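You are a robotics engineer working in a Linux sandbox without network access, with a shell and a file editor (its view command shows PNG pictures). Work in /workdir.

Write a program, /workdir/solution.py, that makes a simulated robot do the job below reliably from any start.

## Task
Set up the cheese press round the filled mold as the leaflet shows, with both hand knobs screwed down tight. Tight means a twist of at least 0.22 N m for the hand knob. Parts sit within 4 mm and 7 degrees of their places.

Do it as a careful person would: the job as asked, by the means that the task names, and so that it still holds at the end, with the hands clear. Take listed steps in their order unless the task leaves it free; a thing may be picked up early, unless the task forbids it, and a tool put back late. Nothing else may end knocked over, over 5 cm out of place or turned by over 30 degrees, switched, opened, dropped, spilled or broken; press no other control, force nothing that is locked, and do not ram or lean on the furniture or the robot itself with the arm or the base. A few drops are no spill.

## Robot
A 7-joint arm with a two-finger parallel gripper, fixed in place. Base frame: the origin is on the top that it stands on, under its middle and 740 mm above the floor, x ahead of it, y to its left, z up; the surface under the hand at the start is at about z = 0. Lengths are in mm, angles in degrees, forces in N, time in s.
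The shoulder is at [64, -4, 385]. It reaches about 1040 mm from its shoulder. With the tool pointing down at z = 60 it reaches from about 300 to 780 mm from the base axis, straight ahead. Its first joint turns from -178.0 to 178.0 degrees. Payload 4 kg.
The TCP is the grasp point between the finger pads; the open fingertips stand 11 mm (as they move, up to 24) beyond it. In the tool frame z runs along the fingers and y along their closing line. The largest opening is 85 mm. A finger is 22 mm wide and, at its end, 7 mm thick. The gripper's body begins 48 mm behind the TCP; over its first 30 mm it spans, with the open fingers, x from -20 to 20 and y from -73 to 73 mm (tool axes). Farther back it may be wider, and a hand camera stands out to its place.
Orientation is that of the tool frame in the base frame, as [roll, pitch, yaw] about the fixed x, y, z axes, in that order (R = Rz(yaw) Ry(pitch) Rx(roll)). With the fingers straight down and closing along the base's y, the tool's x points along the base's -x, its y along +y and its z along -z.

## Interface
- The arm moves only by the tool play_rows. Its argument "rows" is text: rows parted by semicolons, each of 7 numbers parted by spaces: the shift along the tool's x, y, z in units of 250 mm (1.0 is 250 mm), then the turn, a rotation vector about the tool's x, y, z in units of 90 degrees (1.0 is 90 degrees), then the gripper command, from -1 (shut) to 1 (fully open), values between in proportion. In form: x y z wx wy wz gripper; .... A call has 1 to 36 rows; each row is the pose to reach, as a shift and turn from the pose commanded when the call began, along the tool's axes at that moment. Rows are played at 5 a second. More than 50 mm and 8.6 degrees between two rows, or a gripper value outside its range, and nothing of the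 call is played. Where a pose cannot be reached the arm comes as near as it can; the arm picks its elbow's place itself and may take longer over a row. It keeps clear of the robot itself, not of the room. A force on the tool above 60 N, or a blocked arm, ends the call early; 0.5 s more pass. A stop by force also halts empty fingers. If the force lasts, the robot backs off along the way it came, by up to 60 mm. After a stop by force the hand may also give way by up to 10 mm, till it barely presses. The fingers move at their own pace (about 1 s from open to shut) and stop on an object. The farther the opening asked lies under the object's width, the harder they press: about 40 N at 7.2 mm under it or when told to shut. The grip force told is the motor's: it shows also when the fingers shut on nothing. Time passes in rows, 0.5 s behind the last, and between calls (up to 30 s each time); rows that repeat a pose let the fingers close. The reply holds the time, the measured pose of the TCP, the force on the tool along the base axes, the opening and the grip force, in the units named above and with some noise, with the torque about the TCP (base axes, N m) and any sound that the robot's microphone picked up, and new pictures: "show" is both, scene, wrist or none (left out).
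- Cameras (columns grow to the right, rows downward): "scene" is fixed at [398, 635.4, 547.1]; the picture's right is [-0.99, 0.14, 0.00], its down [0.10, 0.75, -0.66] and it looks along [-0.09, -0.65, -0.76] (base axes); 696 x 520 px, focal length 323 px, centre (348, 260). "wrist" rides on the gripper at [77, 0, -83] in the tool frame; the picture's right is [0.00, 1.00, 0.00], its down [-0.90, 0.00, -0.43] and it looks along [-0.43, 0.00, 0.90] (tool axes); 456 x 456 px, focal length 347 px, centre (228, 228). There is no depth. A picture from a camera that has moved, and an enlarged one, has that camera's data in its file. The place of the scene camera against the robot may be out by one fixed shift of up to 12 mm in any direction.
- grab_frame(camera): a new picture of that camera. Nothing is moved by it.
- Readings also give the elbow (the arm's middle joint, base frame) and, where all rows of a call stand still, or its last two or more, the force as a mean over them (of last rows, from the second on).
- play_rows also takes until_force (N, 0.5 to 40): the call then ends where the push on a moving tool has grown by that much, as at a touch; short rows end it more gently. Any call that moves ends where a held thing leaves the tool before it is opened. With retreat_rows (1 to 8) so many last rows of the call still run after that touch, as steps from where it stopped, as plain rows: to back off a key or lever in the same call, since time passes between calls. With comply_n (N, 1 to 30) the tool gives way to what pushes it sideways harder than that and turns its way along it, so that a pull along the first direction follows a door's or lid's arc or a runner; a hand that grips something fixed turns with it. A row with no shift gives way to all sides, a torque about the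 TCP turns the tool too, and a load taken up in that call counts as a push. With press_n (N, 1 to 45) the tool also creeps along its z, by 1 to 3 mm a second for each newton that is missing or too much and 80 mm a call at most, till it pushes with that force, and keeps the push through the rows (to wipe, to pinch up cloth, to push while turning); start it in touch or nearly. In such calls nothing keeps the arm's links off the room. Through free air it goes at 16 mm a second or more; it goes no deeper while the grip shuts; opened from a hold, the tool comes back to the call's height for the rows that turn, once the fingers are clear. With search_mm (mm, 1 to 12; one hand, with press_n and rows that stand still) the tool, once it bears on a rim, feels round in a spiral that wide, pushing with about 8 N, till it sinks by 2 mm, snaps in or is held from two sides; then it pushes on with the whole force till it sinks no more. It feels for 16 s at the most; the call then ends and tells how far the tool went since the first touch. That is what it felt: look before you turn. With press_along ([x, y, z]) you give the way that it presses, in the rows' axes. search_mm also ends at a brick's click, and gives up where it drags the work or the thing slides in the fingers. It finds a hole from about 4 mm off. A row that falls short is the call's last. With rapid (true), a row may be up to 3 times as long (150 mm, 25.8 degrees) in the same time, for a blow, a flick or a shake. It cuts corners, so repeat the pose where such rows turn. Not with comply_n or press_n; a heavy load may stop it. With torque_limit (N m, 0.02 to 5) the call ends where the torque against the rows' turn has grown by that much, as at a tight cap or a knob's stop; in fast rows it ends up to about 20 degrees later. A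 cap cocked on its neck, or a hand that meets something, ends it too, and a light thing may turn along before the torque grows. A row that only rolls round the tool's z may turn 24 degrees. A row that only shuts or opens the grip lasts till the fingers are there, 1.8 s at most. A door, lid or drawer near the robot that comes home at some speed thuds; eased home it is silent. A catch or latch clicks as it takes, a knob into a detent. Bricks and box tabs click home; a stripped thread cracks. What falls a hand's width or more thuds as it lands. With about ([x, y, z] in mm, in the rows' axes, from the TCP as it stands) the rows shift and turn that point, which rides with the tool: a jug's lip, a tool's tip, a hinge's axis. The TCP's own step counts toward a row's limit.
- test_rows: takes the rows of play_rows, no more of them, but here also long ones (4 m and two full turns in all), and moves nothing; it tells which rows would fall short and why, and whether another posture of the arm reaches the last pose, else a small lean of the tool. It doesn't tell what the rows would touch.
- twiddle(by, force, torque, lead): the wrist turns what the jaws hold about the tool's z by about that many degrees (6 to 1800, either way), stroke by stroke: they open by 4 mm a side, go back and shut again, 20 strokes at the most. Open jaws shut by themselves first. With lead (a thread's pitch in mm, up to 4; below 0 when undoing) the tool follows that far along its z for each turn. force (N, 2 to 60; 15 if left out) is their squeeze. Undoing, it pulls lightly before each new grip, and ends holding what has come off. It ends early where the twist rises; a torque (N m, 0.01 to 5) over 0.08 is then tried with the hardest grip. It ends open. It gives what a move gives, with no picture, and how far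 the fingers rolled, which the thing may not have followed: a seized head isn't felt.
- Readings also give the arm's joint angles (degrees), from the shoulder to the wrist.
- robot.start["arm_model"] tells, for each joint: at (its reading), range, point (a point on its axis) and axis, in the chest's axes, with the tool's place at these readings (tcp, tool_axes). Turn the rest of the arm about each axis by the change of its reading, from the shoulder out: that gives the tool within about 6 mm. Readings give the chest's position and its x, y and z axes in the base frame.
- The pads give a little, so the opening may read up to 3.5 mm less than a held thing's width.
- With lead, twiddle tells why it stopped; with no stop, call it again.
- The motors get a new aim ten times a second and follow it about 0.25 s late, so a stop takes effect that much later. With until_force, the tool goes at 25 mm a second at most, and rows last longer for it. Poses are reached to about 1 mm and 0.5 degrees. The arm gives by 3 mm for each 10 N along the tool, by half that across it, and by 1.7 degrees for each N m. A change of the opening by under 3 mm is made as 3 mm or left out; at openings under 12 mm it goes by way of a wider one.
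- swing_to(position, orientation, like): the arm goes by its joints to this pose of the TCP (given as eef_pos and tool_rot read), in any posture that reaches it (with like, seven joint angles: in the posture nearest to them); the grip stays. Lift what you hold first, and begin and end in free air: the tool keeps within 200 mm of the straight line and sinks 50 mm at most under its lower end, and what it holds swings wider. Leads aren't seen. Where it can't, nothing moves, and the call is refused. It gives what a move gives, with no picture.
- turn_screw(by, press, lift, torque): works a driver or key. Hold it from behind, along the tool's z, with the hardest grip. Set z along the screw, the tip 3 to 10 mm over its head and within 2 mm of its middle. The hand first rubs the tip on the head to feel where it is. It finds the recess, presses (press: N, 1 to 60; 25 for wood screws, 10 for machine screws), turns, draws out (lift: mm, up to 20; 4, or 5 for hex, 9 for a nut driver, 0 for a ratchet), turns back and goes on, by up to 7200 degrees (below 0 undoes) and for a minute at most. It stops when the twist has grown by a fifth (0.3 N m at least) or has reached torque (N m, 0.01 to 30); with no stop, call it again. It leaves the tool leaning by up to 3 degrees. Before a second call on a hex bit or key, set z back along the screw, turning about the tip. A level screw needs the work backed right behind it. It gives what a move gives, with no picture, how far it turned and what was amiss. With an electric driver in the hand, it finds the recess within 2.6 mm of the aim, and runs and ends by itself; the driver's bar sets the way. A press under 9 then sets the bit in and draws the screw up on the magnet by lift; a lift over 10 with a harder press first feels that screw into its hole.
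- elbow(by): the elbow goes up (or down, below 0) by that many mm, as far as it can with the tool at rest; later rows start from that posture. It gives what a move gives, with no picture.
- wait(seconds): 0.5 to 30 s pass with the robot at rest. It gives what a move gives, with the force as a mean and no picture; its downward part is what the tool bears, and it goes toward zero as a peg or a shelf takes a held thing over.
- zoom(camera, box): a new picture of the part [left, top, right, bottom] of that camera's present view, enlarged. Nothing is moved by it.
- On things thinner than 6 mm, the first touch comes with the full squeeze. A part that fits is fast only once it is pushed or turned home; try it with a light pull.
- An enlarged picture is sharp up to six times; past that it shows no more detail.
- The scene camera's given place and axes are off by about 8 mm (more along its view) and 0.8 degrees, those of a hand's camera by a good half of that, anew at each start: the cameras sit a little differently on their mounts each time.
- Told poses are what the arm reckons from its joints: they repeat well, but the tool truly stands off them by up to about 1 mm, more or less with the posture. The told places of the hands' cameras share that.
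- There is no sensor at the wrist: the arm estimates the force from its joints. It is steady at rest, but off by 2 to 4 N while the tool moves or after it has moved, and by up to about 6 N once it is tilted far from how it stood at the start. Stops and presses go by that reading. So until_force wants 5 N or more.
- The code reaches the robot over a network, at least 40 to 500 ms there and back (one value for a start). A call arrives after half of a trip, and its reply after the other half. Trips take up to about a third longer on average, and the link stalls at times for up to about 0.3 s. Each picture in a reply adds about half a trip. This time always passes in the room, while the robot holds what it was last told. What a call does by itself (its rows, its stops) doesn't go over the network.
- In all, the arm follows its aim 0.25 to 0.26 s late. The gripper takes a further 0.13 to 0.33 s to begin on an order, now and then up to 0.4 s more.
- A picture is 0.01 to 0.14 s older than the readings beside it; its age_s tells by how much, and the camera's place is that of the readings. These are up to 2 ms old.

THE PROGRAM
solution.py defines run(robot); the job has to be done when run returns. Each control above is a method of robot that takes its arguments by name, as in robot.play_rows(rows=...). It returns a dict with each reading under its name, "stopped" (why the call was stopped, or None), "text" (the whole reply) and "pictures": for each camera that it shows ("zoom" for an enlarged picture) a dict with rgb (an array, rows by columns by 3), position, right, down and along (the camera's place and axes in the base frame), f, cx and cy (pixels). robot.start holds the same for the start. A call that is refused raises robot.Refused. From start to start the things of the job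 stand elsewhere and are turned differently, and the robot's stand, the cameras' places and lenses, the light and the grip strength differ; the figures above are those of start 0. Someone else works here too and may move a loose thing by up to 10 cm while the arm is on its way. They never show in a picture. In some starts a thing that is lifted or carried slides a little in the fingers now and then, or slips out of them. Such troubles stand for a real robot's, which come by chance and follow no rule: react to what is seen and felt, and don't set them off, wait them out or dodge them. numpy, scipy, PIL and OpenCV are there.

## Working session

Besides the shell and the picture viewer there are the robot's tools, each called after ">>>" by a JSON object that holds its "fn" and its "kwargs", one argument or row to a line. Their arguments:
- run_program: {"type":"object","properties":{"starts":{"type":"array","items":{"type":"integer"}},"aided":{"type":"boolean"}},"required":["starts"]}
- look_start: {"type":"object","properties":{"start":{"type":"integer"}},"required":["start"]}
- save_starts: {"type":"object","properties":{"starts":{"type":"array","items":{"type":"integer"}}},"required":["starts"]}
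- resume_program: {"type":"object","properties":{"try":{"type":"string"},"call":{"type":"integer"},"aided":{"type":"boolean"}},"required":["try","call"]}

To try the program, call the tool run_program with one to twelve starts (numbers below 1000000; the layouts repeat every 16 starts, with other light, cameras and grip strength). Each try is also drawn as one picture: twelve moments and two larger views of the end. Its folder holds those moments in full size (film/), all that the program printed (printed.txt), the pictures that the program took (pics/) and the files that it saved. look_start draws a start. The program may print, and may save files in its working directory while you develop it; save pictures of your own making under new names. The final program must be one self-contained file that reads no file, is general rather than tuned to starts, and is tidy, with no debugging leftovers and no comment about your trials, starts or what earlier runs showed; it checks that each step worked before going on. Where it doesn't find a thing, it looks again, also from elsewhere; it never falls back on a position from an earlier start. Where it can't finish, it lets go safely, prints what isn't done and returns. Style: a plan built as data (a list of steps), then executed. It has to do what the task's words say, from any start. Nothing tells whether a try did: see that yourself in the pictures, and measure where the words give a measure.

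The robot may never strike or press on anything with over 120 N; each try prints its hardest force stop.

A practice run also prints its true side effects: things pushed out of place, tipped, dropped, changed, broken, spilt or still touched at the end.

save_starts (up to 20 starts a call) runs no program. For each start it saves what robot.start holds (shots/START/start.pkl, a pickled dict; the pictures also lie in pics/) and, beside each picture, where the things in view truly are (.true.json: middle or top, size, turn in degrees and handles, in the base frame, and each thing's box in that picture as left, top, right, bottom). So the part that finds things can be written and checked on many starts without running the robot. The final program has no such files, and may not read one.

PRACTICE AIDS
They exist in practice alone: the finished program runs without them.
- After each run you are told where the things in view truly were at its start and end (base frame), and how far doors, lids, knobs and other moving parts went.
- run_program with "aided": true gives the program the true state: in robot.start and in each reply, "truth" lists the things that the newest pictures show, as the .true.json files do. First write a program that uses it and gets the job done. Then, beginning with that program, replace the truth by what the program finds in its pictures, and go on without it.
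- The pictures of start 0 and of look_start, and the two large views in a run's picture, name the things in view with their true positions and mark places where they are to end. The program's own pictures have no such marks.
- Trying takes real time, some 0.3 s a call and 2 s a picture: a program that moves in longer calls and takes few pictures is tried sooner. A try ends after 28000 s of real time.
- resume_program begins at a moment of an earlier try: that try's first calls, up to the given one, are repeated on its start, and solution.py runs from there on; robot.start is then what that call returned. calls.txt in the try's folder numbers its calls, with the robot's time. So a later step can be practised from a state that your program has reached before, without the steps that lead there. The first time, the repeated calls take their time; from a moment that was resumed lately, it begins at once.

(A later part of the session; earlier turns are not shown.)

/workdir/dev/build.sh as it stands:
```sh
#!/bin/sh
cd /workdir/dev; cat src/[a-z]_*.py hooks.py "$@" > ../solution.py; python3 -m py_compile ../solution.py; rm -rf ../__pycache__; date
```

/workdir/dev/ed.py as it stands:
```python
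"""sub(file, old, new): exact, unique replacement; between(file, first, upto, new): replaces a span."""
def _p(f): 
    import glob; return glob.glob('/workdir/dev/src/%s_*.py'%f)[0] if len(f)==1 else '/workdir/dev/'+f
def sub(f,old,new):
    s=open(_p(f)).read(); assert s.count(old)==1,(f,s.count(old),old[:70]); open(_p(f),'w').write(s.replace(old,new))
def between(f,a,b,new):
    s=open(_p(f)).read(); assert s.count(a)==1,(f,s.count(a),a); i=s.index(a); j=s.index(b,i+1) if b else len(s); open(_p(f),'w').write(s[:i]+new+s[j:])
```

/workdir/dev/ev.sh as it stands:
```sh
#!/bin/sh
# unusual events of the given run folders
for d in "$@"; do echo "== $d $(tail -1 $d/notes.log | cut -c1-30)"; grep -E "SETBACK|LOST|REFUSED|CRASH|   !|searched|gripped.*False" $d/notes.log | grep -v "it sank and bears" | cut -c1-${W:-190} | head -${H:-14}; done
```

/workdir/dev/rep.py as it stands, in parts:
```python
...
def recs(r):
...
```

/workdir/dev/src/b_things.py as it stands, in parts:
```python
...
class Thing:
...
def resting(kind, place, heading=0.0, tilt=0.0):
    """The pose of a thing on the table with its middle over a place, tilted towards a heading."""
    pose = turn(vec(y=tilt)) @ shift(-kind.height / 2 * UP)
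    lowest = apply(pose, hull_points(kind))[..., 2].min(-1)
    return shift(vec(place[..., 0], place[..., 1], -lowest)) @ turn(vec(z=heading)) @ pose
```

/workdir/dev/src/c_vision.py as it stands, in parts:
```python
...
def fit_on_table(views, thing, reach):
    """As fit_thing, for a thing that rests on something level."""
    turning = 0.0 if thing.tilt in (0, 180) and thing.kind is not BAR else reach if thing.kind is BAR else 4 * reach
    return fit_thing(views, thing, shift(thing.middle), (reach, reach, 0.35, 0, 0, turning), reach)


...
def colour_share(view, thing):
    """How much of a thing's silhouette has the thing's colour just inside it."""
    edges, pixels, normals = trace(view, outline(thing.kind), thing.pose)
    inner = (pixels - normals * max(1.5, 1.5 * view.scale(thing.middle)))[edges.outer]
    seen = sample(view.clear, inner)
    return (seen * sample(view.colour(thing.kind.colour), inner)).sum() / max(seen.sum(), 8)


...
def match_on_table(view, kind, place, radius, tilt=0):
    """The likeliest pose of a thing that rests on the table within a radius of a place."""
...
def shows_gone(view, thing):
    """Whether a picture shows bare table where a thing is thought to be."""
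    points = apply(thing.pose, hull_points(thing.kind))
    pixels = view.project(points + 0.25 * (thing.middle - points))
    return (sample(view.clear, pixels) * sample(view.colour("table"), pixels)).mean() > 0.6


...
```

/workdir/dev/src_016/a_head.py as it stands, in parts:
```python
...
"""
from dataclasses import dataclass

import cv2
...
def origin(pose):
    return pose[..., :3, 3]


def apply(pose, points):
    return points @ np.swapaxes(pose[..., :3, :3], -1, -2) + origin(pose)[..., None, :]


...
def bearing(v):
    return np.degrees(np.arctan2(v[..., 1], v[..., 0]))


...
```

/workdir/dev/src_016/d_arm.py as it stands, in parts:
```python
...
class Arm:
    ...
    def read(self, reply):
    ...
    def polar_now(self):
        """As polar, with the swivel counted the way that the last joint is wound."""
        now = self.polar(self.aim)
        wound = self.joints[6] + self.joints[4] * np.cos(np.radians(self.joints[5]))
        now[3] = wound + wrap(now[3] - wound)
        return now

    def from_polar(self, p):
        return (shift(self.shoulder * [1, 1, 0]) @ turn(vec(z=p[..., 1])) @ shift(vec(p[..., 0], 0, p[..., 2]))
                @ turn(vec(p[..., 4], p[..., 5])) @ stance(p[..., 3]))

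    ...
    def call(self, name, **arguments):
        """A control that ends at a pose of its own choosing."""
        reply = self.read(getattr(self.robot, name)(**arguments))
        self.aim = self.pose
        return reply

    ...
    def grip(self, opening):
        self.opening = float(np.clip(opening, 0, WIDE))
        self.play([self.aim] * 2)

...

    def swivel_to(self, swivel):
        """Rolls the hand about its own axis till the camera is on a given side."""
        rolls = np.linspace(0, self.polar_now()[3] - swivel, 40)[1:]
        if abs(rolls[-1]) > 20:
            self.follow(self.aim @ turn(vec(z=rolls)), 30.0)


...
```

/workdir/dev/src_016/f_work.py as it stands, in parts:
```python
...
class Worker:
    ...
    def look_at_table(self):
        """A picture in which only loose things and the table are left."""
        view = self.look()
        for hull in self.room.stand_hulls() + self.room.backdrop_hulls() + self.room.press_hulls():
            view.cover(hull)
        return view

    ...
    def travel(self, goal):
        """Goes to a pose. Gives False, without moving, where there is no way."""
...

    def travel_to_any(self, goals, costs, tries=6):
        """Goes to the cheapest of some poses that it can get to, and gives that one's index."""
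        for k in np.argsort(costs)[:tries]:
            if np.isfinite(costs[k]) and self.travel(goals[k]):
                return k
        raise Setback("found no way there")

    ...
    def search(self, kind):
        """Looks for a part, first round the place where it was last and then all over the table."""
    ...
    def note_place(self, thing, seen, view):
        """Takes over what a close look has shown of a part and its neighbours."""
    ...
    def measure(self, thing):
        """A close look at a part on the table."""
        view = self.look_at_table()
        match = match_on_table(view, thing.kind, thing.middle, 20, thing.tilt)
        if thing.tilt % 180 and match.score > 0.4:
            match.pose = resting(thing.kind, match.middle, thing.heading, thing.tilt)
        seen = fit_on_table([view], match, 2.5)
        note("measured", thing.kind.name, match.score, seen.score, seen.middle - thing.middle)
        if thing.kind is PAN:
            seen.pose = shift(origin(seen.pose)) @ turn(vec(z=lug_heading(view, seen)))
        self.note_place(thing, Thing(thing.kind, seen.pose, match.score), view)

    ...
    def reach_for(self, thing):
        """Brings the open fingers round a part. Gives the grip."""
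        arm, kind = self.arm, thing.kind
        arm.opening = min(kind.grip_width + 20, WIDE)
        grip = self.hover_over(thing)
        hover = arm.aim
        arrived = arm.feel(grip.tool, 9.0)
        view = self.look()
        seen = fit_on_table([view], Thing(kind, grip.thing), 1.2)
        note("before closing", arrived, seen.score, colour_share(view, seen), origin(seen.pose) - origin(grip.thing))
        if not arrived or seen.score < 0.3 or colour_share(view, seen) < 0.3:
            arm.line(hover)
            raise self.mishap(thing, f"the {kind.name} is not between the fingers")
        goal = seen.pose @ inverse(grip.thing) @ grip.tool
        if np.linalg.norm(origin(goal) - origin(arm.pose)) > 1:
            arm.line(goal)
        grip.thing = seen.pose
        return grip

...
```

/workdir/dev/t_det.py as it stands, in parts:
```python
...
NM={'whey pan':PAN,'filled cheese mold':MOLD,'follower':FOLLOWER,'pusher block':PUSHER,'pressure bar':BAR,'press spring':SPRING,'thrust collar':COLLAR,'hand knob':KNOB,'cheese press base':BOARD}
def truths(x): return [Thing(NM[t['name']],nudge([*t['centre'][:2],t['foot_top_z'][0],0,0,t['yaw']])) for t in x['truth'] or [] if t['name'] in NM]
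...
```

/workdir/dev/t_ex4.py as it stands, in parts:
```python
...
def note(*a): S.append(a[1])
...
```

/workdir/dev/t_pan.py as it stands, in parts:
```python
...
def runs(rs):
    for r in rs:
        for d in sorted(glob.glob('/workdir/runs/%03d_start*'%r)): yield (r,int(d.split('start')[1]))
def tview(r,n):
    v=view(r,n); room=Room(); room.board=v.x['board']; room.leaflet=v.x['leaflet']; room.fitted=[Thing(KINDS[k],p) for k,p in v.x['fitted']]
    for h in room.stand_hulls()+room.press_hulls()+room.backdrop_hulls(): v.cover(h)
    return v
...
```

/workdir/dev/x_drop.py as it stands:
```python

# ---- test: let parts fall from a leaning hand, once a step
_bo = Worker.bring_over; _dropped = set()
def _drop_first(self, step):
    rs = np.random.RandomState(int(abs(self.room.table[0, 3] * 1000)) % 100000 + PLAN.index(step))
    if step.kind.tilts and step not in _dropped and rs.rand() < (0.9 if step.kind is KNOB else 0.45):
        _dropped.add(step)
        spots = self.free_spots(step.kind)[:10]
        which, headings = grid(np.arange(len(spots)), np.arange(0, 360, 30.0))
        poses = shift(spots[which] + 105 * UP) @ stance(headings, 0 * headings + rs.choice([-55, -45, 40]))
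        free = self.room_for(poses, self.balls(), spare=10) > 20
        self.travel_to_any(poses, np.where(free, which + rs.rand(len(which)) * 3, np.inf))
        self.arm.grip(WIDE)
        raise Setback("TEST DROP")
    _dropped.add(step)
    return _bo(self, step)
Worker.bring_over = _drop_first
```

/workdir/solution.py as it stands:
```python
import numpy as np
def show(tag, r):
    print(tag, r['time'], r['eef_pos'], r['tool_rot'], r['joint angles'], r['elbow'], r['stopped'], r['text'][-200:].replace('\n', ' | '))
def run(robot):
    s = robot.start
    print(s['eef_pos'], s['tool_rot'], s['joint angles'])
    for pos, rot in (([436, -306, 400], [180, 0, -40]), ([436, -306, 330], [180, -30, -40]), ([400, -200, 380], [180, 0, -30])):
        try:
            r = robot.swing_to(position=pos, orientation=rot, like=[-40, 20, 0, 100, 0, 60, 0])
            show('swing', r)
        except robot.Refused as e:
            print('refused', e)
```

View /tmp/a.png

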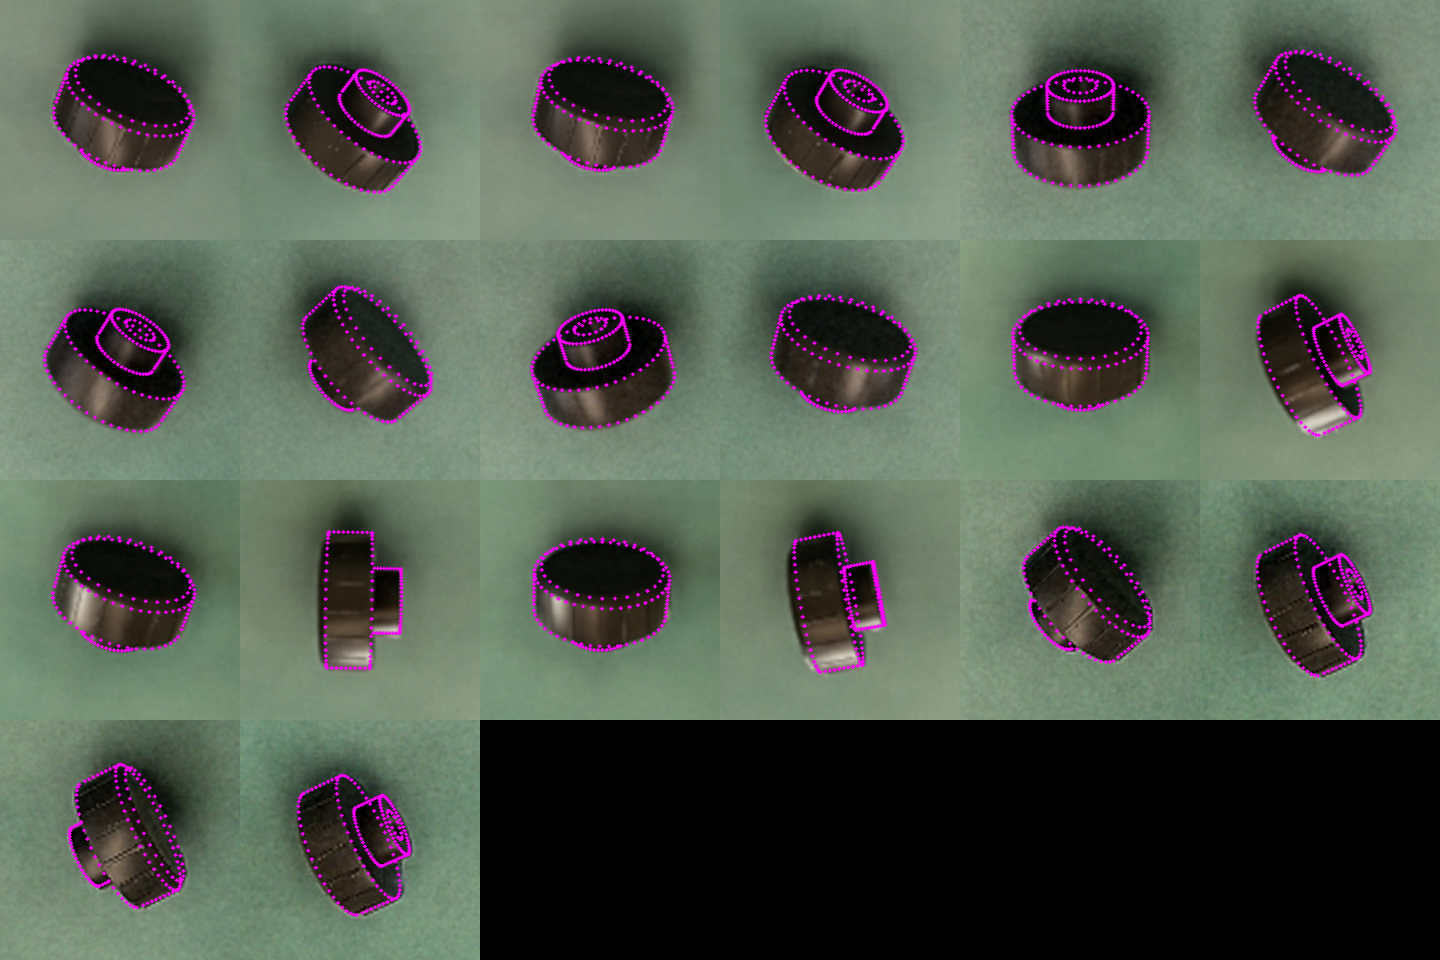

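```bash
cd /workdir/dev && python3 - <<'E'
from ed import *
sub('f','''        view = self.look_at_table()
        match = match_on_table(view, thing.kind, thing.middle, 20, thing.tilt)
        if thing.tilt % 180 and match.score > 0.4:
            match.pose = resting(thing.kind, match.middle, thing.heading, thing.tilt)
        seen = fit_on_table([view], match, 2.5)
''','''        view = self.look_at_table()
        if thing.tilt:          # it was examined just now, and a leaning view tells less
            self.note_place(thing, Thing(thing.kind, thing.pose, 1.0 - shows_gone(view, thing)), view)
            return
        match = match_on_table(view, thing.kind, thing.middle, 20)
        seen = fit_on_table([view], match, 2.5)
''')
sub('f','''        if not arrived or seen.score < 0.3 or colour_share(view, seen) < 0.3:
''','''        if seen.score < 0.3:    # its edges may be lost in the hand's shadow
            seen.pose = grip.thing
        if not arrived or colour_share(view, seen) < (0.7 if seen.score < 0.3 else 0.3):
''')
sub('f','''    def travel_to_any(self, goals, costs, tries=6):
        """Goes to the cheapest of some poses that it can get to, and gives that one's index."""
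''','''    def unwind(self):
        """Swings the arm back to its usual posture, high above the table."""
        arm = self.arm
        radius, heading, _, swivel, *lean = arm.polar_now()
        for share in (1.0, 0.5, 0.0):
            high = np.array([np.clip(radius, 400, 500), heading, 380, swivel, *np.multiply(lean, share)])
            if self.travel(arm.from_polar(high)):
                note("unwinding", arm.joints)
                arm.swing(arm.from_polar(np.array([430, heading, 380, 0, 0, 0])))
                note("unwound", arm.joints)
                return

    def travel_to_any(self, goals, costs, tries=6):
        """Goes to the cheapest of some poses that it can get to, and gives that one's index."""
        if self.arm.wound_up() and (self.misfits or not self.held):
            self.unwind()
''')
sub('d','''    def swivel_to(self, swivel):''','''    def wound_up(self):
        """Whether a strong lean has left the wrist turned over or the elbow far out to one side."""
        return abs(self.joints[4]) > 100 or self.joints[5] < -30 or abs(self.joints[2]) > 85

    def swing(self, pose):
        """Goes to a pose by the joints, into the posture with the elbow up and the wrist bent inwards."""
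        angles = Rotation.from_matrix(pose[:3, :3]).as_euler("xyz", degrees=True)
        like = [float(bearing(origin(pose) - self.shoulder)), 15, 0, 95, 0, 70, 0]
        with suppress(self.robot.Refused):
            self.call("swing_to", position=origin(pose).tolist(), orientation=angles.tolist(), like=like)

    def swivel_to(self, swivel):''')
sub('a','from dataclasses import dataclass\n','from contextlib import suppress\nfrom dataclasses import dataclass\n')
E
cd ../runs; python3 - <<'E'
import re,glob,numpy as np
for d in sorted(glob.glob('015_*')+glob.glob('014_*')):
    J=[]
    for l in open(d+'/calls.log'):
        m=re.search(r'\[((?:-?[\d.]+, ){6}-?[\d.]+)\]',l)
        if m: J.append([int(l.split()[0])]+[float(x) for x in m.group(1).split(',')])
    J=np.array(J); w=(np.abs(J[:,5])>100)|(J[:,6]<-30)|(np.abs(J[:,3])>85)
    print(d,'j3',np.abs(J[:,3]).max(),'j2',J[:,2].max(),[ (int(j[0]),int(j[3]),int(j[5]),int(j[6])) for j in J[w]][:6])
E
```

```text
014_start11 j3 64.3 j2 102.2 [(318, -1, 9, -74), (320, -1, 9, -76), (321, -1, 9, -76), (322, -1, 9, -76), (323, 0, 10, -87)]
014_start32 j3 43.9 j2 82.4 []
014_start33 j3 56.8 j2 72.0 []
014_start35 j3 35.9 j2 19.6 []
014_start36 j3 112.7 j2 85.5 [(209, -13, -2, -32), (210, -13, -1, -32), (211, -13, -1, -32), (212, -13, -1, -36), (317, -35, -108, -14), (318, -47, -121, -20)]
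014_start39 j3 51.6 j2 46.1 []
014_start42 j3 127.4 j2 52.4 [(30, -127, 19, 65)]
014_start44 j3 73.3 j2 70.7 []
014_start45 j3 37.7 j2 65.2 []
014_start46 j3 41.3 j2 88.3 []
014_start47 j3 19.6 j2 33.1 []
014_start8 j3 129.7 j2 76.9 [(57, -23, 100, 19), (58, -23, 100, 19), (312, 88, -41, 54), (313, 88, -41, 54), (314, 92, -46, 58), (315, 92, -46, 58)]
015_start48 j3 60.0 j2 83.2 []
015_start49 j3 60.8 j2 82.4 []
015_start50 j3 57.2 j2 69.5 []
015_start51 j3 104.9 j2 62.2 [(12, -101, 20, 54), (15, -104, 29, 73), (30, -22, 109, 18), (32, -22, 109, 19), (277, 89, -31, 65), (296, 89, -46, 64)]
015_start52 j3 76.0 j2 84.4 []
015_start53 j3 84.9 j2 64.5 []
015_start54 j3 63.2 j2 83.0 []
015_start55 j3 76.2 j2 89.0 []
015_start57 j3 120.7 j2 72.7 [(232, 92, -51, 67), (233, 92, -51, 67), (234, 112, -48, 89), (235, 110, -47, 87), (296, 111, -47, 87), (357, 111, -47, 87)]
015_start58 j3 88.7 j2 83.8 [(231, 88, -58, 80), (232, 88, -58, 80), (233, 88, -58, 80)]
015_start61 j3 58.7 j2 96.3 [(192, -23, 36, -34), (194, -22, 35, -36), (195, -20, 35, -39), (196, -20, 35, -39), (197, -23, 43, -32), (307, 2, 3, -49)]
015_start63 j3 91.8 j2 60.9 [(267, 91, -37, 70)]
```

```bash
cd /workdir/dev && python3 - <<'E'
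from ed import *
sub('d','''        """Whether a strong lean has left the wrist turned over or the elbow far out to one side."""
        return abs(self.joints[4]) > 100 or self.joints[5] < -30 or abs(self.joints[2]) > 85
''','''        """Whether a strong lean has turned the wrist over, or is about to."""
        roll, bend = self.joints[4:6]
        return abs(roll) > (45 if bend < -25 else 100)
''')
E
cat t_sur.py | head -40; cat t_hand.py | head -40
```

```text
exec(open('/workdir/dev/t_pan.py').read().split("if __name__=='__main__':\n    both")[0])
import time
for r in runs([int(a) for a in sys.argv[1:]]):
    R=recs(r); later=[x for x in R.values() if x['leaflet'] is not None]; sur=[n for n,x in R.items() if x['by'].startswith('survey')]
    if not sur: continue
    last=R[sur[-1]]; w=Worker.__new__(Worker); w.room=Room(); w.held=None; w.tumbled=set(); w.room.board=last['board']
    ns=[n for n,x in R.items() if x['by'].startswith('calibrate')][-4:]+sur[:2]; V=[]
    for n in ns:
        v=view(r,n,20 if n not in sur else 4); v.camera=v.camera@inverse(v.x['mount'])@last['mount']; V.append(v)
    w.room.leaflet=find_leaflet(V,w.room.board)[1]
    for v in V:
        for h in w.room.stand_hulls()+w.room.press_hulls()+w.room.backdrop_hulls(): v.cover(h)
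    t0=time.time(); w.take_stock(V); T=[]
    for v in V:
        for t in truths(v.x):
            if t.kind is not BOARD and not any(np.linalg.norm(t.middle-u.middle)<5 for u in T): T.append(t)
    out=[]
    for t in T:
        m=[g for g in w.room.loose if g.kind is t.kind and np.linalg.norm(g.middle-t.middle)<15]
        out.append('%s %s'%(t.kind.name[-3:],'%.2f'%m[0].score if m else 'MISS(%.2f)'%verified(V,t).score))
    F=[(g.kind.name,round(g.score,2)) for g in w.room.loose if not any(g.kind is t.kind and np.linalg.norm(g.middle-t.middle)<15 for t in T)]
    mold=[t for t in T if t.kind is MOLD]; fp=max([verified(V,t).score for v in V for t in sightings(v,PAN) if mold and np.linalg.norm(t.middle-mold[0].middle)<50],default=0)
    print(r[1],' '.join(sorted(out)),F or '','fp%.2f'%fp,'%.1fs'%(time.time()-t0),flush=True)
exec(open('/workdir/dev/t_pan.py').read().split("if __name__=='__main__':\n    both")[0])
INV={v.name:k for k,v in NM.items()}
from collections import defaultdict
import time
O=defaultdict(list); t0=time.time(); c=0
for r in runs([int(a) for a in sys.argv[1:]]):
    for n,x in recs(r).items():
        if x['held'] and ('bring_over' in x['by'] or 'set_aside' in x['by']):
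            k=KINDS[x['held'][0]]; m=Thing(k,x['tool']@x['held'][1]).middle
            T=[t for t in x['truth'] or [] if t['name']==INV[k.name] and np.linalg.norm(np.array(t['centre'])-m)<30]
            if not T: continue
            s=find_in_fingers(view(r,n),Thing(k,x['held'][1])); c+=1; C=np.array(T[0]['centre'])
            d=(C-s.middle)@x['tool'][:3,:3]; d[1]*=np.sign(x['held'][1][1,3]) or 1; tl=angle_between(s.pose[:3,2],UP)
            O[k.name].append([*d,s.score])
            if np.linalg.norm(d*[1,1,.5])>2 or np.linalg.norm(C-m)>4 or s.score<.6: print(r,n,k.name,'slid',(C-m)@x['tool'][:3,:3],'err',d,'tilt',T[0]['tilt'],'%.1f score %.2f'%(tl,s.score))
for k,a in O.items():
    a=np.array(a); print(k,len(a),'median',np.median(a,0),'mad',np.median(np.abs(a-np.median(a,0)),0),'min score %.2f'%a[:,3].min())
print((time.time()-t0)/c)
```

```bash
cd /workdir/dev && cat > t_meas.py <<'E'
exec(open('/workdir/dev/t_pan.py').read().split("if __name__=='__main__':\n    both")[0])
from collections import defaultdict
O=defaultdict(list)
for r in runs([int(a) for a in sys.argv[1:]]):
    for n,x in recs(r).items():
        if x['held'] or 'measure' not in x['by']: continue
        T=[t for t,u in zip(truths(x),[u for u in x['truth'] if u['name'] in NM]) if t.kind is not BOARD and u['tilt']<3 and t.pose[2,3]<3 and np.linalg.norm(t.middle-apply(x['tool'],vec(z=[75.]))[0])<(70 if t.kind in (PAN,MOLD) else 30)]
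        if not T: continue
        t=T[0]; v=tview(r,n); m=match_on_table(v,t.kind,t.middle+[3,-2,0],20); s=fit_on_table([v],m,2.5)
        O[t.kind.name].append([np.linalg.norm((s.middle-t.middle)[:2]),m.score,s.score])
for k,a in O.items():
    a=np.array(a); print(k,len(a),'err',np.percentile(a[:,0],[50,90,100]),'match',np.percentile(a[:,1],[0,10,50]),'fit',np.percentile(a[:,2],[0,10,50]))
E
(OMP_NUM_THREADS=1 python3 t_sur.py 15 > /tmp/sur.txt 2>&1 &) ; OMP_NUM_THREADS=1 python3 t_meas.py 14 15; OMP_NUM_THREADS=1 python3 t_hand.py 15 | grep -E "knob|median"; cat /tmp/sur.txt
```

```text
whey pan 56 err [1.07 1.79 2.2 ] match [0.74 0.78 0.89] fit [0.58 0.76 0.93]
filled mold 19 err [0.75 1.26 2.32] match [0.76 0.78 0.88] fit [0.75 0.91 0.98]
follower 19 err [0.53 0.92 2.23] match [0.92 0.96 0.99] fit [0.86 0.87 0.91]
pusher block 25 err [0.62 1.19 2.  ] match [0.9  0.91 0.95] fit [0.94 0.96 0.98]
pressure bar 19 err [0.97 1.14 1.51] match [0.85 0.85 0.89] fit [0.83 0.96 1.  ]
spring 47 err [0.87 1.47 2.22] match [0.96 0.99 1.  ] fit [0.62 0.73 0.79]
thrust collar 38 err [0.55 1.02 1.6 ] match [0.88 0.91 0.95] fit [0.91 0.95 0.97]
hand knob 42 err [0.58 1.19 1.71] match [0.73 0.9  0.96] fit [0.71 0.73 0.81]
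(15, 51) 62 hand knob slid [1.14 0.13 1.13] err [0.69 0.17 2.1 ] tilt 0 0.3 score 0.60
(15, 53) 47 hand knob slid [-0.4   0.39  0.7 ] err [-0.41  0.69  1.11] tilt 0 0.4 score 0.58
(15, 53) 50 hand knob slid [-0.55 -0.54  0.77] err [-0.67 -0.19  1.26] tilt 0 0.3 score 0.56
(15, 57) 51 hand knob slid [ 0.04  0.26 -0.51] err [-0.14  0.31 -0.53] tilt 0 1.1 score 0.60
(15, 63) 53 hand knob slid [-0.15  0.15  0.47] err [-0.09  0.33  0.62] tilt 0 0.5 score 0.60
(15, 63) 56 hand knob slid [ 0.52  0.02 -0.18] err [ 0.79  0.1  -0.39] tilt 0 1.4 score 0.59
whey pan 13 median [ 0.47 -0.22  0.79  0.71] mad [0.46 0.59 1.52 0.07] min score 0.52
filled mold 13 median [ 0.23 -0.38 -0.27  0.78] mad [0.53 0.21 0.37 0.05] min score 0.62
follower 12 median [ 0.46  0.13 -0.4   0.9 ] mad [0.51 0.18 0.6  0.03] min score 0.83
pusher block 18 median [ 0.54 -0.13 -0.13  0.98] mad [0.33 0.34 0.56 0.01] min score 0.81
pressure bar 13 median [ 0.22  0.04 -0.54  0.92] mad [0.27 0.37 0.51 0.01] min score 0.87
spring 29 median [-0.16 -0.1   0.5   0.63] mad [0.85 0.17 0.52 0.13] min score 0.38
thrust collar 25 median [0.41 0.06 0.17 0.97] mad [0.31 0.27 0.58 0.02] min score 0.91
hand knob 26 median [-0.11  0.01  0.6   0.75] mad [0.47 0.33 0.67 0.11] min score 0.56
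48 bar 0.92 ing 0.90 ing MISS(0.00) lar 0.90 lar 0.93 nob 0.92 nob 0.94 ock MISS(0.16) old 0.97 pan 0.93 wer 0.97  fp0.52 2.6s
49 bar 0.89 ing 0.82 ing 0.91 lar 0.86 lar 0.92 nob 0.89 nob 0.92 ock 0.91 old 0.85 pan 0.91 wer 0.93  fp0.39 3.7s
50 bar 0.92 ing 0.90 ing 0.91 lar 0.93 lar 1.00 nob 0.89 nob 0.93 ock 0.91 old 0.99 pan 0.80 wer 0.96  fp0.50 3.1s
51 bar 0.80 ing 0.87 ing 0.91 lar 0.78 lar 0.79 nob 0.86 nob 0.90 ock 0.87 old 0.99 pan 0.81 wer 0.98  fp0.38 2.9s
52 bar 0.87 ing 0.89 ing 0.90 lar 0.84 lar 0.92 nob 0.89 nob 0.92 ock 0.90 old 0.84 pan 0.83 wer 0.96  fp0.39 3.4s
53 bar 0.88 ing 0.89 ing 0.90 lar 0.86 lar 0.95 nob 0.82 nob 0.89 ock 0.84 old 0.98 pan 0.93 wer 0.89  fp0.33 3.3s
54 bar 0.89 ing 0.83 ing 0.84 lar 0.85 lar 0.94 nob 0.90 nob 0.92 ock 0.97 old 0.94 pan 0.82 wer 0.86  fp0.54 3.1s
55 bar 0.88 ing 0.83 ing 0.89 lar 0.92 lar 0.99 nob 0.93 nob 0.94 ock 0.87 old 0.94 pan 0.82 wer 0.96  fp0.34 3.3s
57 bar 0.93 ing 0.90 ing 0.90 lar 0.92 lar 0.95 nob 0.91 nob 0.93 ock 0.96 old 0.97 pan 0.91 wer 0.96  fp0.52 2.7s
58 bar 0.88 ing 0.90 ing 0.91 lar 0.89 lar 0.91 nob 0.84 nob 0.94 ock 0.98 old 0.92 pan 0.90 wer 0.97  fp0.38 3.0s
61 bar 0.86 ing 0.90 ing MISS(0.66) lar 0.92 lar 0.95 nob 0.91 nob 0.94 ock 0.90 old 0.94 pan 0.79 wer 0.96  fp0.41 2.9s
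63 bar MISS(0.68) ing 0.91 ing 0.92 lar 0.93 lar 0.96 nob 0.92 nob 0.94 ock 0.92 old 0.97 pan 0.84 wer 0.97  fp0.57 2.6s
```

```bash
cd /workdir/dev && sh build.sh x_drop.py && OMP_NUM_THREADS=1 python3 - <<'E'
import re
s=open('/workdir/solution.py').read()
import ast; ast.parse(s); print(len(s.split('\n')))
E
```

```text
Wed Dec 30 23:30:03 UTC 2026
1881
```

>>> {"fn": "run_program", "kwargs": {
  "starts": [57,64,67,69,71,74,76,78,50,52],
  "aided": true
}}

```text
start 57: the program ran to its end; ended at 1091 s after 410 calls; force stops 0; side effects: none; picture: runs/018_start57/film.png
truly, at the start (base frame, mm): whey pan middle [166.0, 364.0, 10.0], turned -22.0 degrees; filled cheese mold middle [351.0, 519.0, 39.0], turned 164.0 degrees; follower middle [360.0, -128.0, 19.0], turned -164.0 degrees; pusher block middle [220.0, 14.0, 23.0], turned -14.0 degrees; pressure bar middle [699.0, -53.0, 9.0], turned 153.0 degrees; press spring middle [499.0, -81.0, 17.0], turned -98.0 degrees; thrust collar middle [565.0, 147.0, 6.0], turned -27.0 degrees; press spring middle [491.0, 279.0, 17.0], turned 175.0 degrees; thrust collar middle [592.0, -151.0, 6.0], turned 123.0 degrees; hand knob middle [-65.0, 401.0, 12.0], turned -49.0 degrees; hand knob middle [437.0, 309.0, 12.0], turned 130.0 degrees; cheese press base middle [341.0, 168.0, 108.0], turned -45.0 degrees
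truly, at the end (base frame, mm): whey pan middle [342.0, 170.0, 43.0], turned -167.0 degrees; filled cheese mold middle [342.0, 169.0, 75.0], turned 66.0 degrees; follower middle [342.0, 170.0, 105.0], turned -130.0 degrees; pusher block middle [342.0, 170.0, 121.0], turned -29.0 degrees; pressure bar middle [341.0, 168.0, 153.0], turned 135.0 degrees; press spring middle [403.0, 105.0, 179.0], turned -92.0 degrees; thrust collar middle [278.0, 233.0, 202.0], turned 0.0 degrees; press spring middle [277.0, 232.0, 180.0], turned -155.0 degrees; thrust collar middle [405.0, 105.0, 202.0], turned 150.0 degrees; hand knob middle [405.0, 105.0, 219.0], turned -64.0 degrees; hand knob middle [277.0, 232.0, 219.0], turned 157.0 degrees; cheese press base middle [341.0, 168.0, 108.0], turned -45.0 degrees
The cheese press is set up and both hand knobs are tight.

start 64: the program ran to its end; ended at 1250 s after 521 calls; force stops 0; side effects: none; picture: runs/018_start64/film.png
truly, at the start (base frame, mm): whey pan middle [131.0, 309.0, 10.0], turned 7.0 degrees; filled cheese mold middle [-65.0, 380.0, 39.0], turned -105.0 degrees; follower middle [464.0, 148.0, 19.0], turned 159.0 degrees; pusher block middle [691.0, 122.0, 23.0], turned -43.0 degrees; pressure bar middle [712.0, 418.0, 9.0], turned -166.0 degrees; press spring middle [569.0, 490.0, 17.0], turned 154.0 degrees; thrust collar middle [435.0, 481.0, 6.0], turned -13.0 degrees; press spring middle [548.0, 62.0, 17.0], turned -52.0 degrees; thrust collar middle [627.0, 211.0, 6.0], turned -150.0 degrees; hand knob middle [193.0, 568.0, 12.0], turned -84.0 degrees; hand knob middle [282.0, 541.0, 12.0], turned 30.0 degrees; cheese press base middle [372.0, 360.0, 108.0], turned 0.0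 degrees
truly, at the end (base frame, mm): whey pan middle [371.0, 360.0, 43.0], turned -56.0 degrees; filled cheese mold middle [372.0, 360.0, 76.0], turned 150.0 degrees; follower middle [372.0, 361.0, 106.0], turned -178.0 degrees; pusher block middle [372.0, 361.0, 121.0], turned -2.0 degrees; pressure bar middle [372.0, 361.0, 153.0], turned 180.0 degrees; press spring middle [461.0, 360.0, 179.0], turned 58.0 degrees; thrust collar middle [462.0, 360.0, 202.0], turned -52.0 degrees; press spring middle [282.0, 359.0, 180.0], turned -4.0 degrees; hand knob middle [282.0, 360.0, 219.0], turned -41.0 degrees; hand knob middle [462.0, 360.0, 219.0], turned -154.0 degrees; cheese press base middle [372.0, 360.0, 108.0], turned 0.0 degrees
The cheese press is set up and both hand knobs are tight.

start 67: the program ran to its end; ended at 978 s after 343 calls; force stops 0; side effects: none; picture: runs/018_start67/film.png
truly, at the start (base frame, mm): whey pan middle [229.0, 255.0, 10.0], turned -103.0 degrees; filled cheese mold middle [490.0, 306.0, 39.0], turned 81.0 degrees; follower middle [103.0, -254.0, 19.0], turned -109.0 degrees; pusher block middle [295.0, -182.0, 23.0], turned 127.0 degrees; pressure bar middle [422.0, -319.0, 9.0], turned 65.0 degrees; press spring middle [492.0, -61.0, 17.0], turned -133.0 degrees; thrust collar middle [219.0, -232.0, 6.0], turned 130.0 degrees; press spring middle [554.0, -165.0, 17.0], turned 99.0 degrees; thrust collar middle [276.0, -275.0, 6.0], turned -34.0 degrees; hand knob middle [353.0, 304.0, 12.0], turned -120.0 degrees; hand knob middle [296.0, 417.0, 12.0], turned 84.0 degrees; cheese press base middle [360.0, 28.0, 108.0], turned -90.0 degrees; cheese press leaflet middle [690.0, -289.0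, 133.0], turned -89.0 degrees
truly, at the end (base frame, mm): whey pan middle [360.0, 29.0, 43.0], turned 90.0 degrees; filled cheese mold middle [361.0, 29.0, 76.0], turned 127.0 degrees; follower middle [362.0, 28.0, 105.0], turned -26.0 degrees; pusher block middle [362.0, 28.0, 121.0], turned -136.0 degrees; pressure bar middle [360.0, 27.0, 153.0], turned -90.0 degrees; press spring middle [360.0, 118.0, 180.0], turned -110.0 degrees; thrust collar middle [360.0, 118.0, 202.0], turned -163.0 degrees; press spring middle [361.0, -62.0, 179.0], turned 129.0 degrees; thrust collar middle [361.0, -62.0, 201.0], turned -59.0 degrees; hand knob middle [360.0, -62.0, 218.0], turned -106.0 degrees; hand knob middle [360.0, 118.0, 219.0], turned 98.0 degrees; cheese press base middle [360.0, 28.0, 108.0], turned -90.0 degrees
The cheese press is set up and both hand knobs are tight.

start 69: the program ran to its end; ended at 1441 s after 645 calls; force stops 0; side effects: none; picture: runs/018_start69/film.png
truly, at the start (base frame, mm): whey pan middle [214.0, 275.0, 10.0], turned -61.0 degrees; filled cheese mold middle [583.0, 56.0, 39.0], turned 25.0 degrees; follower middle [167.0, -230.0, 19.0], turned 151.0 degrees; pusher block middle [331.0, -197.0, 23.0], turned 64.0 degrees; pressure bar middle [470.0, -304.0, 9.0], turned -91.0 degrees; press spring middle [401.0, -177.0, 17.0], turned -105.0 degrees; thrust collar middle [396.0, -281.0, 6.0], turned 156.0 degrees; press spring middle [329.0, -270.0, 17.0], turned -121.0 degrees; thrust collar middle [529.0, -87.0, 6.0], turned 42.0 degrees; hand knob middle [351.0, 434.0, 12.0], turned 168.0 degrees; hand knob middle [440.0, 407.0, 12.0], turned -150.0 degrees; cheese press base middle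 [360.0, 28.0, 108.0], turned -90.0 degrees
truly, at the end (base frame, mm): whey pan middle [361.0, 30.0, 43.0], turned -33.0 degrees; filled cheese mold middle [360.0, 28.0, 76.0], turned 105.0 degrees; follower middle [362.0, 28.0, 106.0], turned -141.0 degrees; pusher block middle [362.0, 27.0, 121.0], turned 94.0 degrees; pressure bar middle [361.0, 28.0, 153.0], turned 90.0 degrees; press spring middle [360.0, -62.0, 179.0], turned -161.0 degrees; thrust collar middle [360.0, 119.0, 202.0], turned -153.0 degrees; press spring middle [359.0, 117.0, 180.0], turned -58.0 degrees; thrust collar middle [361.0, -62.0, 202.0], turned -21.0 degrees; hand knob middle [360.0, -62.0, 219.0], turned -61.0 degrees; hand knob middle [360.0, 118.0, 219.0], turned -37.0 degrees; cheese press base middle [360.0, 28.0, 108.0], turned -90.0 degrees
The cheese press is set up and both hand knobs are tight.

start 71: the program ran to its end; ended at 1477 s after 632 calls; force stops 0; side effects: none; picture: runs/018_start71/film.png
truly, at the start (base frame, mm): whey pan middle [127.0, 385.0, 10.0], turned -143.0 degrees; filled cheese mold middle [338.0, 446.0, 39.0], turned -137.0 degrees; follower middle [368.0, -225.0, 19.0], turned 175.0 degrees; pusher block middle [714.0, -204.0, 23.0], turned -123.0 degrees; pressure bar middle [684.0, -20.0, 9.0], turned 177.0 degrees; press spring middle [563.0, 231.0, 17.0], turned -145.0 degrees; thrust collar middle [567.0, -95.0, 6.0], turned -136.0 degrees; press spring middle [561.0, 26.0, 17.0], turned -62.0 degrees; thrust collar middle [780.0, -125.0, 6.0], turned -78.0 degrees; hand knob middle [346.0, 295.0, 12.0], turned -130.0 degrees; hand knob middle [459.0, 305.0, 12.0], turned -151.0 degrees; cheese press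 base middle [412.0, 98.0, 108.0], turned -45.0 degrees; cheese press leaflet middle [853.0, 114.0, 133.0], turned -45.0 degrees
truly, at the end (base frame, mm): whey pan middle [412.0, 99.0, 43.0], turned 78.0 degrees; filled cheese mold middle [411.0, 98.0, 76.0], turned 129.0 degrees; follower middle [412.0, 98.0, 106.0], turned -132.0 degrees; pusher block middle [412.0, 98.0, 121.0], turned -106.0 degrees; pressure bar middle [413.0, 98.0, 153.0], turned 135.0 degrees; press spring middle [474.0, 34.0, 179.0], turned -18.0 degrees; thrust collar middle [476.0, 34.0, 202.0], turned -127.0 degrees; press spring middle [349.0, 163.0, 180.0], turned 24.0 degrees; thrust collar middle [348.0, 162.0, 202.0], turned -44.0 degrees; hand knob middle [348.0, 161.0, 219.0], turned -80.0 degrees; hand knob middle [475.0, 34.0, 219.0], turned 27.0 degrees; cheese press base middle [411.0, 98.0, 108.0], turned -45.0 degrees
The cheese press is set up and both hand knobs are tight.

start 74: the program ran to its end; ended at 1562 s after 547 calls; force stops 0; side effects: none; picture: runs/018_start74/film.png
truly, at the start (base frame, mm): whey pan middle [172.0, -306.0, 10.0], turned 14.0 degrees; filled cheese mold middle [576.0, -181.0, 39.0], turned 167.0 degrees; follower middle [197.0, -473.0, 19.0], turned -13.0 degrees; pusher block middle [167.0, -661.0, 23.0], turned 10.0 degrees; pressure bar middle [407.0, -607.0, 9.0], turned -53.0 degrees; press spring middle [420.0, -421.0, 17.0], turned 133.0 degrees; thrust collar middle [310.0, -429.0, 6.0], turned -91.0 degrees; press spring middle [431.0, -463.0, 17.0], turned -158.0 degrees; thrust collar middle [290.0, -513.0, 6.0], turned -60.0 degrees; hand knob middle [311.0, -53.0, 12.0], turned 19.0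 degrees; hand knob middle [315.0, 181.0, 12.0], turned 47.0 degrees; cheese press base middle [360.0, -222.0, 108.0], turned -90.0 degrees
truly, at the end (base frame, mm): whey pan middle [360.0, -222.0, 43.0], turned -32.0 degrees; filled cheese mold middle [360.0, -223.0, 76.0], turned 106.0 degrees; follower middle [361.0, -223.0, 106.0], turned 32.0 degrees; pusher block middle [361.0, -223.0, 122.0], turned 151.0 degrees; pressure bar middle [361.0, -222.0, 153.0], turned -90.0 degrees; press spring middle [360.0, -311.0, 179.0], turned -126.0 degrees; thrust collar middle [360.0, -132.0, 202.0], turned -62.0 degrees; press spring middle [360.0, -133.0, 180.0], turned -137.0 degrees; thrust collar middle [361.0, -312.0, 202.0], turned -172.0 degrees; hand knob middle [360.0, -132.0, 219.0], turned 15.0 degrees; hand knob middle [360.0, -312.0, 219.0], turned -140.0 degrees; cheese press base middle [360.0, -222.0, 108.0], turned -90.0 degrees
The cheese press is set up and both hand knobs are tight.

start 76: the program ran to its end; ended at 163 s after 113 calls; force stops 0; side effects: none; picture: runs/018_start76/film.png
truly, at the start (base frame, mm): whey pan middle [55.0, 340.0, 10.0], turned -78.0 degrees; filled cheese mold middle [315.0, 444.0, 39.0], turned -34.0 degrees; follower middle [508.0, 83.0, 19.0], turned 106.0 degrees; pusher block middle [393.0, -8.0, 23.0], turned -149.0 degrees; pressure bar middle [681.0, -95.0, 9.0], turned 153.0 degrees; press spring middle [666.0, 47.0, 17.0], turned 68.0 degrees; thrust collar middle [502.0, -49.0, 6.0], turned -120.0 degrees; press spring middle [581.0, 181.0, 17.0], turned 42.0 degrees; thrust collar middle [347.0, -169.0, 6.0], turned 130.0 degrees; hand knob middle [-43.0, 456.0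, 12.0], turned 77.0 degrees; hand knob middle [160.0, 528.0, 12.0], turned 139.0 degrees; cheese press leaflet middle [741.0, 217.0, 133.0], turned -45.0 degrees; cheese press base middle [305.0, 204.0, 108.0], turned -45.0 degrees
truly, at the end (base frame, mm): whey pan middle [210.0, 328.0, 32.0], turned 131.0 degrees; filled cheese mold middle [315.0, 444.0, 39.0], turned -34.0 degrees; follower middle [508.0, 83.0, 19.0], turned 106.0 degrees; pusher block middle [393.0, -8.0, 23.0], turned -149.0 degrees; pressure bar middle [681.0, -95.0, 9.0], turned 153.0 degrees; press spring middle [666.0, 47.0, 17.0], turned 68.0 degrees; thrust collar middle [502.0, -49.0, 6.0], turned -120.0 degrees; press spring middle [581.0, 181.0, 17.0], turned 42.0 degrees; hand knob middle [-43.0, 456.0, 12.0], turned 77.0 degrees; hand knob middle [160.0, 528.0, 12.0], turned 139.0 degrees; cheese press base middle [305.0, 204.0, 108.0], turned -45.0 degrees
Not done: whey pan between the pins; filled mold in the pan; follower on the curd; pusher block on the follower; pressure bar over both rods; spring on the first rod; spring on the second rod; thrust collar on the first rod; thrust collar on the second rod; hand knob screwed onto the first rod; hand knob screwed onto the second rod; both hand knobs tight.

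start 78: the program ran to its end; ended at 971 s after 921 calls; force stops 0; side effects: none; picture: runs/018_start78/film.png
truly, at the start (base frame, mm): whey pan middle [227.0, 532.0, 10.0], turned 52.0 degrees; filled cheese mold middle [396.0, 507.0, 39.0], turned 13.0 degrees; follower middle [470.0, 91.0, 19.0], turned -122.0 degrees; pusher block middle [731.0, 239.0, 23.0], turned -135.0 degrees; pressure bar middle [621.0, 442.0, 9.0], turned -178.0 degrees; press spring middle [578.0, 310.0, 17.0], turned -21.0 degrees; thrust collar middle [659.0, 98.0, 6.0], turned 92.0 degrees; press spring middle [841.0, 264.0, 17.0], turned 172.0 degrees; thrust collar middle [687.0, 49.0, 6.0], turned 75.0 degrees; hand knob middle [22.0, 234.0, 12.0], turned -151.0 degrees; hand knob middle [60.0, 380.0, 12.0], turned 55.0 degrees; cheese press base middle [422.0, 310.0, 108.0], turned 0.0 degrees
truly, at the end (base frame, mm): whey pan middle [422.0, 309.0, 43.0], turned 2.0 degrees; filled cheese mold middle [423.0, 309.0, 76.0], turned -40.0 degrees; follower middle [422.0, 310.0, 106.0], turned -92.0 degrees; pusher block middle [422.0, 311.0, 122.0], turned -113.0 degrees; pressure bar middle [421.0, 311.0, 154.0], turned 180.0 degrees; press spring middle [511.0, 309.0, 180.0], turned -6.0 degrees; thrust collar middle [332.0, 310.0, 202.0], turned -69.0 degrees; thrust collar middle [513.0, 310.0, 202.0], turned 127.0 degrees; hand knob middle [22.0, 234.0, 12.0], turned -151.0 degrees; hand knob middle [-18.0, 464.0, 12.0], turned 54.0 degrees
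Not done: hand knob screwed onto the first rod; hand knob screwed onto the second rod; both hand knobs tight.

start 50: the program ran to its end; ended at 1224 s after 490 calls; force stops 0; side effects: none; picture: runs/018_start50/film.png
truly, at the start (base frame, mm): whey pan middle [91.0, 406.0, 10.0], turned -51.0 degrees; filled cheese mold middle [225.0, 623.0, 39.0], turned -47.0 degrees; follower middle [359.0, -80.0, 19.0], turned -28.0 degrees; pusher block middle [259.0, 40.0, 23.0], turned 81.0 degrees; pressure bar middle [418.0, 304.0, 9.0], turned 120.0 degrees; press spring middle [175.0, 86.0, 17.0], turned 138.0 degrees; thrust collar middle [549.0, -33.0, 6.0], turned -136.0 degrees; press spring middle [528.0, 118.0, 17.0], turned 19.0 degrees; thrust collar middle [697.0, 56.0, 6.0], turned -96.0 degrees; hand knob middle [276.0, 453.0, 12.0], turned -119.0 degrees; hand knob middle [68.0, 599.0, 12.0], turned -154.0 degrees; cheese press base middle [305.0, 204.0, 108.0], turned -45.0 degrees; cheese press leaflet middle [731.0, 227.0, 133.0], turned -44.0 degrees
truly, at the end (base frame, mm): whey pan middle [306.0, 202.0, 43.0], turned -163.0 degrees; filled cheese mold middle [305.0, 203.0, 76.0], turned -159.0 degrees; follower middle [306.0, 205.0, 106.0], turned 32.0 degrees; pusher block middle [306.0, 205.0, 122.0], turned 122.0 degrees; pressure bar middle [305.0, 203.0, 153.0], turned -45.0 degrees; press spring middle [369.0, 139.0, 179.0], turned 174.0 degrees; thrust collar middle [369.0, 140.0, 202.0], turned 45.0 degrees; press spring middle [241.0, 267.0, 180.0], turned 60.0 degrees; thrust collar middle [242.0, 267.0, 202.0], turned -44.0 degrees; hand knob middle [242.0, 267.0, 219.0], turned -64.0 degrees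; hand knob middle [369.0, 140.0, 219.0], turned -50.0 degrees; cheese press base middle [305.0, 203.0, 108.0], turned -45.0 degrees
The cheese press is set up and both hand knobs are tight.

start 52: the program ran to its end; ended at 411 s after 235 calls; force stops 0; side effects: none; picture: runs/018_start52/film.png
truly, at the start (base frame, mm): whey pan middle [370.0, 146.0, 10.0], turned 123.0 degrees; filled cheese mold middle [631.0, 149.0, 39.0], turned -176.0 degrees; follower middle [428.0, -191.0, 19.0], turned -95.0 degrees; pusher block middle [563.0, -247.0, 23.0], turned 54.0 degrees; pressure bar middle [775.0, -227.0, 9.0], turned -135.0 degrees; press spring middle [893.0, -271.0, 17.0], turned -103.0 degrees; thrust collar middle [511.0, -291.0, 6.0], turned -38.0 degrees; press spring middle [720.0, -86.0, 17.0], turned 91.0 degrees; thrust collar middle [648.0, -127.0, 6.0], turned 163.0 degrees; hand knob middle [311.0, 272.0, 12.0], turned 97.0 degrees; hand knob middle [151.0, 273.0, 12.0], turned 98.0 degrees; cheese press base middle [518.0, -8.0, 108.0], turned -45.0 degrees
truly, at the end (base frame, mm): whey pan middle [517.0, -8.0, 43.0], turned 11.0 degrees; filled cheese mold middle [517.0, -9.0, 76.0], turned 132.0 degrees; follower middle [518.0, -8.0, 106.0], turned -66.0 degrees; pusher block middle [518.0, -8.0, 122.0], turned 75.0 degrees; pressure bar middle [716.0, -199.0, 9.0], turned -142.0 degrees; press spring middle [893.0, -271.0, 17.0], turned -103.0 degrees; thrust collar middle [511.0, -291.0, 6.0], turned -38.0 degrees; press spring middle [720.0, -86.0, 17.0], turned 91.0 degrees; thrust collar middle [648.0, -127.0, 6.0], turned 163.0 degrees; hand knob middle [311.0, 272.0, 12.0], turned 97.0 degrees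; hand knob middle [151.0, 273.0, 12.0], turned 98.0 degrees; cheese press leaflet middle [971.0, -23.0, 133.0], turned -51.0 degrees; cheese press base middle [518.0, -8.0, 108.0], turned -45.0 degrees
Not done: pressure bar over both rods; spring on the first rod; spring on the second rod; thrust collar on the first rod; thrust collar on the second rod; hand knob screwed onto the first rod; hand knob screwed onto the second rod; both hand knobs tight.
```

```bash
cd /workdir/runs && W=170 H=16 sh ../dev/ev.sh 018_start76 018_start52; echo; grep -E "SETBACK|LOST|REFUSED|CRASH|unw" 018_start78/notes.log | cut -c1-150 | tail -22
```

```text
== 018_start76 [162 c113 p30] cpu 9.84
[58 c35 p11]    ! ['heard: thud', 'stopped in row 23: the held thing left the tool; the commanded pose is now the measured one']
[58 c35 p11] SETBACK the way was cut short
[59 c36 p11] LOST whey pan [248.27 250.28 198.33]
[74 c47 p14] SETBACK the whey pan is not between the fingers
[85 c55 p16] SETBACK the whey pan is not between the fingers
[95 c63 p18] SETBACK the whey pan is not between the fingers
[106 c71 p20] SETBACK the whey pan is not between the fingers
[116 c79 p22] SETBACK the whey pan is not between the fingers
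[127 c87 p24] SETBACK the whey pan is not between the fingers
[137 c95 p26] SETBACK the whey pan is not between the fingers
[148 c103 p28] SETBACK the whey pan is not between the fingers
[158 c111 p30] SETBACK the whey pan is not between the fingers
== 018_start52 [411 c235 p67] cpu 31.74
[172 c101 p26] SETBACK the pressure bar is not between the fingers
[175 c105 p27] SETBACK the pressure bar is not where it was
[208 c121 p32] SETBACK found no grip on the pressure bar
[230 c137 p37] SETBACK found no grip on the pressure bar
[253 c153 p42] SETBACK found no grip on the pressure bar
[270 c169 p47] SETBACK found no grip on the pressure bar
[307 c185 p52] SETBACK found no grip on the pressure bar
[335 c201 p57] SETBACK found no grip on the pressure bar
[373 c217 p62] SETBACK found no grip on the pressure bar
[405 c233 p67] SETBACK found no grip on the pressure bar

[787 c535 p79] unwound [55.0, 8.0, -14.0, 120.2, 126.1, -47.6, -77.9]
[787 c595 p79] SETBACK found no way there
[817 c598 p79] unwinding [54.9, 8.1, -14.0, 120.3, 126.0, -47.6, -77.6]
[817 c598 p79] REFUSED swing_to it found no way there; nothing moved
[817 c598 p79] unwound [54.9, 8.1, -14.0, 120.3, 126.0, -47.6, -77.6]
[817 c658 p79] SETBACK found no way there
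[848 c661 p79] unwinding [55.0, 8.0, -14.1, 120.2, 126.1, -47.6, -77.9]
[848 c661 p79] REFUSED swing_to it found no way there; nothing moved
[848 c661 p79] unwound [55.0, 8.0, -14.1, 120.2, 126.1, -47.6, -77.9]
[848 c721 p79] SETBACK found no way there
[879 c724 p79] unwinding [55.0, 8.0, -14.1, 120.2, 126.1, -47.6, -77.9]
[879 c724 p79] REFUSED swing_to it found no way there; nothing moved
[879 c724 p79] unwound [55.0, 8.0, -14.1, 120.2, 126.1, -47.6, -77.9]
[879 c784 p79] SETBACK found no way there
[909 c787 p79] unwinding [54.8, 8.1, -14.0, 120.3, 126.0, -47.6, -77.6]
[909 c787 p79] REFUSED swing_to it found no way there; nothing moved
[909 c787 p79] unwound [54.8, 8.1, -14.0, 120.3, 126.0, -47.6, -77.6]
[909 c847 p79] SETBACK found no way there
[939 c850 p79] unwinding [55.0, 8.0, -14.1, 120.2, 126.1, -47.6, -77.9]
[939 c850 p79] REFUSED swing_to it found no way there; nothing moved
[939 c850 p79] unwound [55.0, 8.0, -14.1, 120.2, 126.1, -47.6, -77.9]
[939 c910 p79] SETBACK found no way there
```

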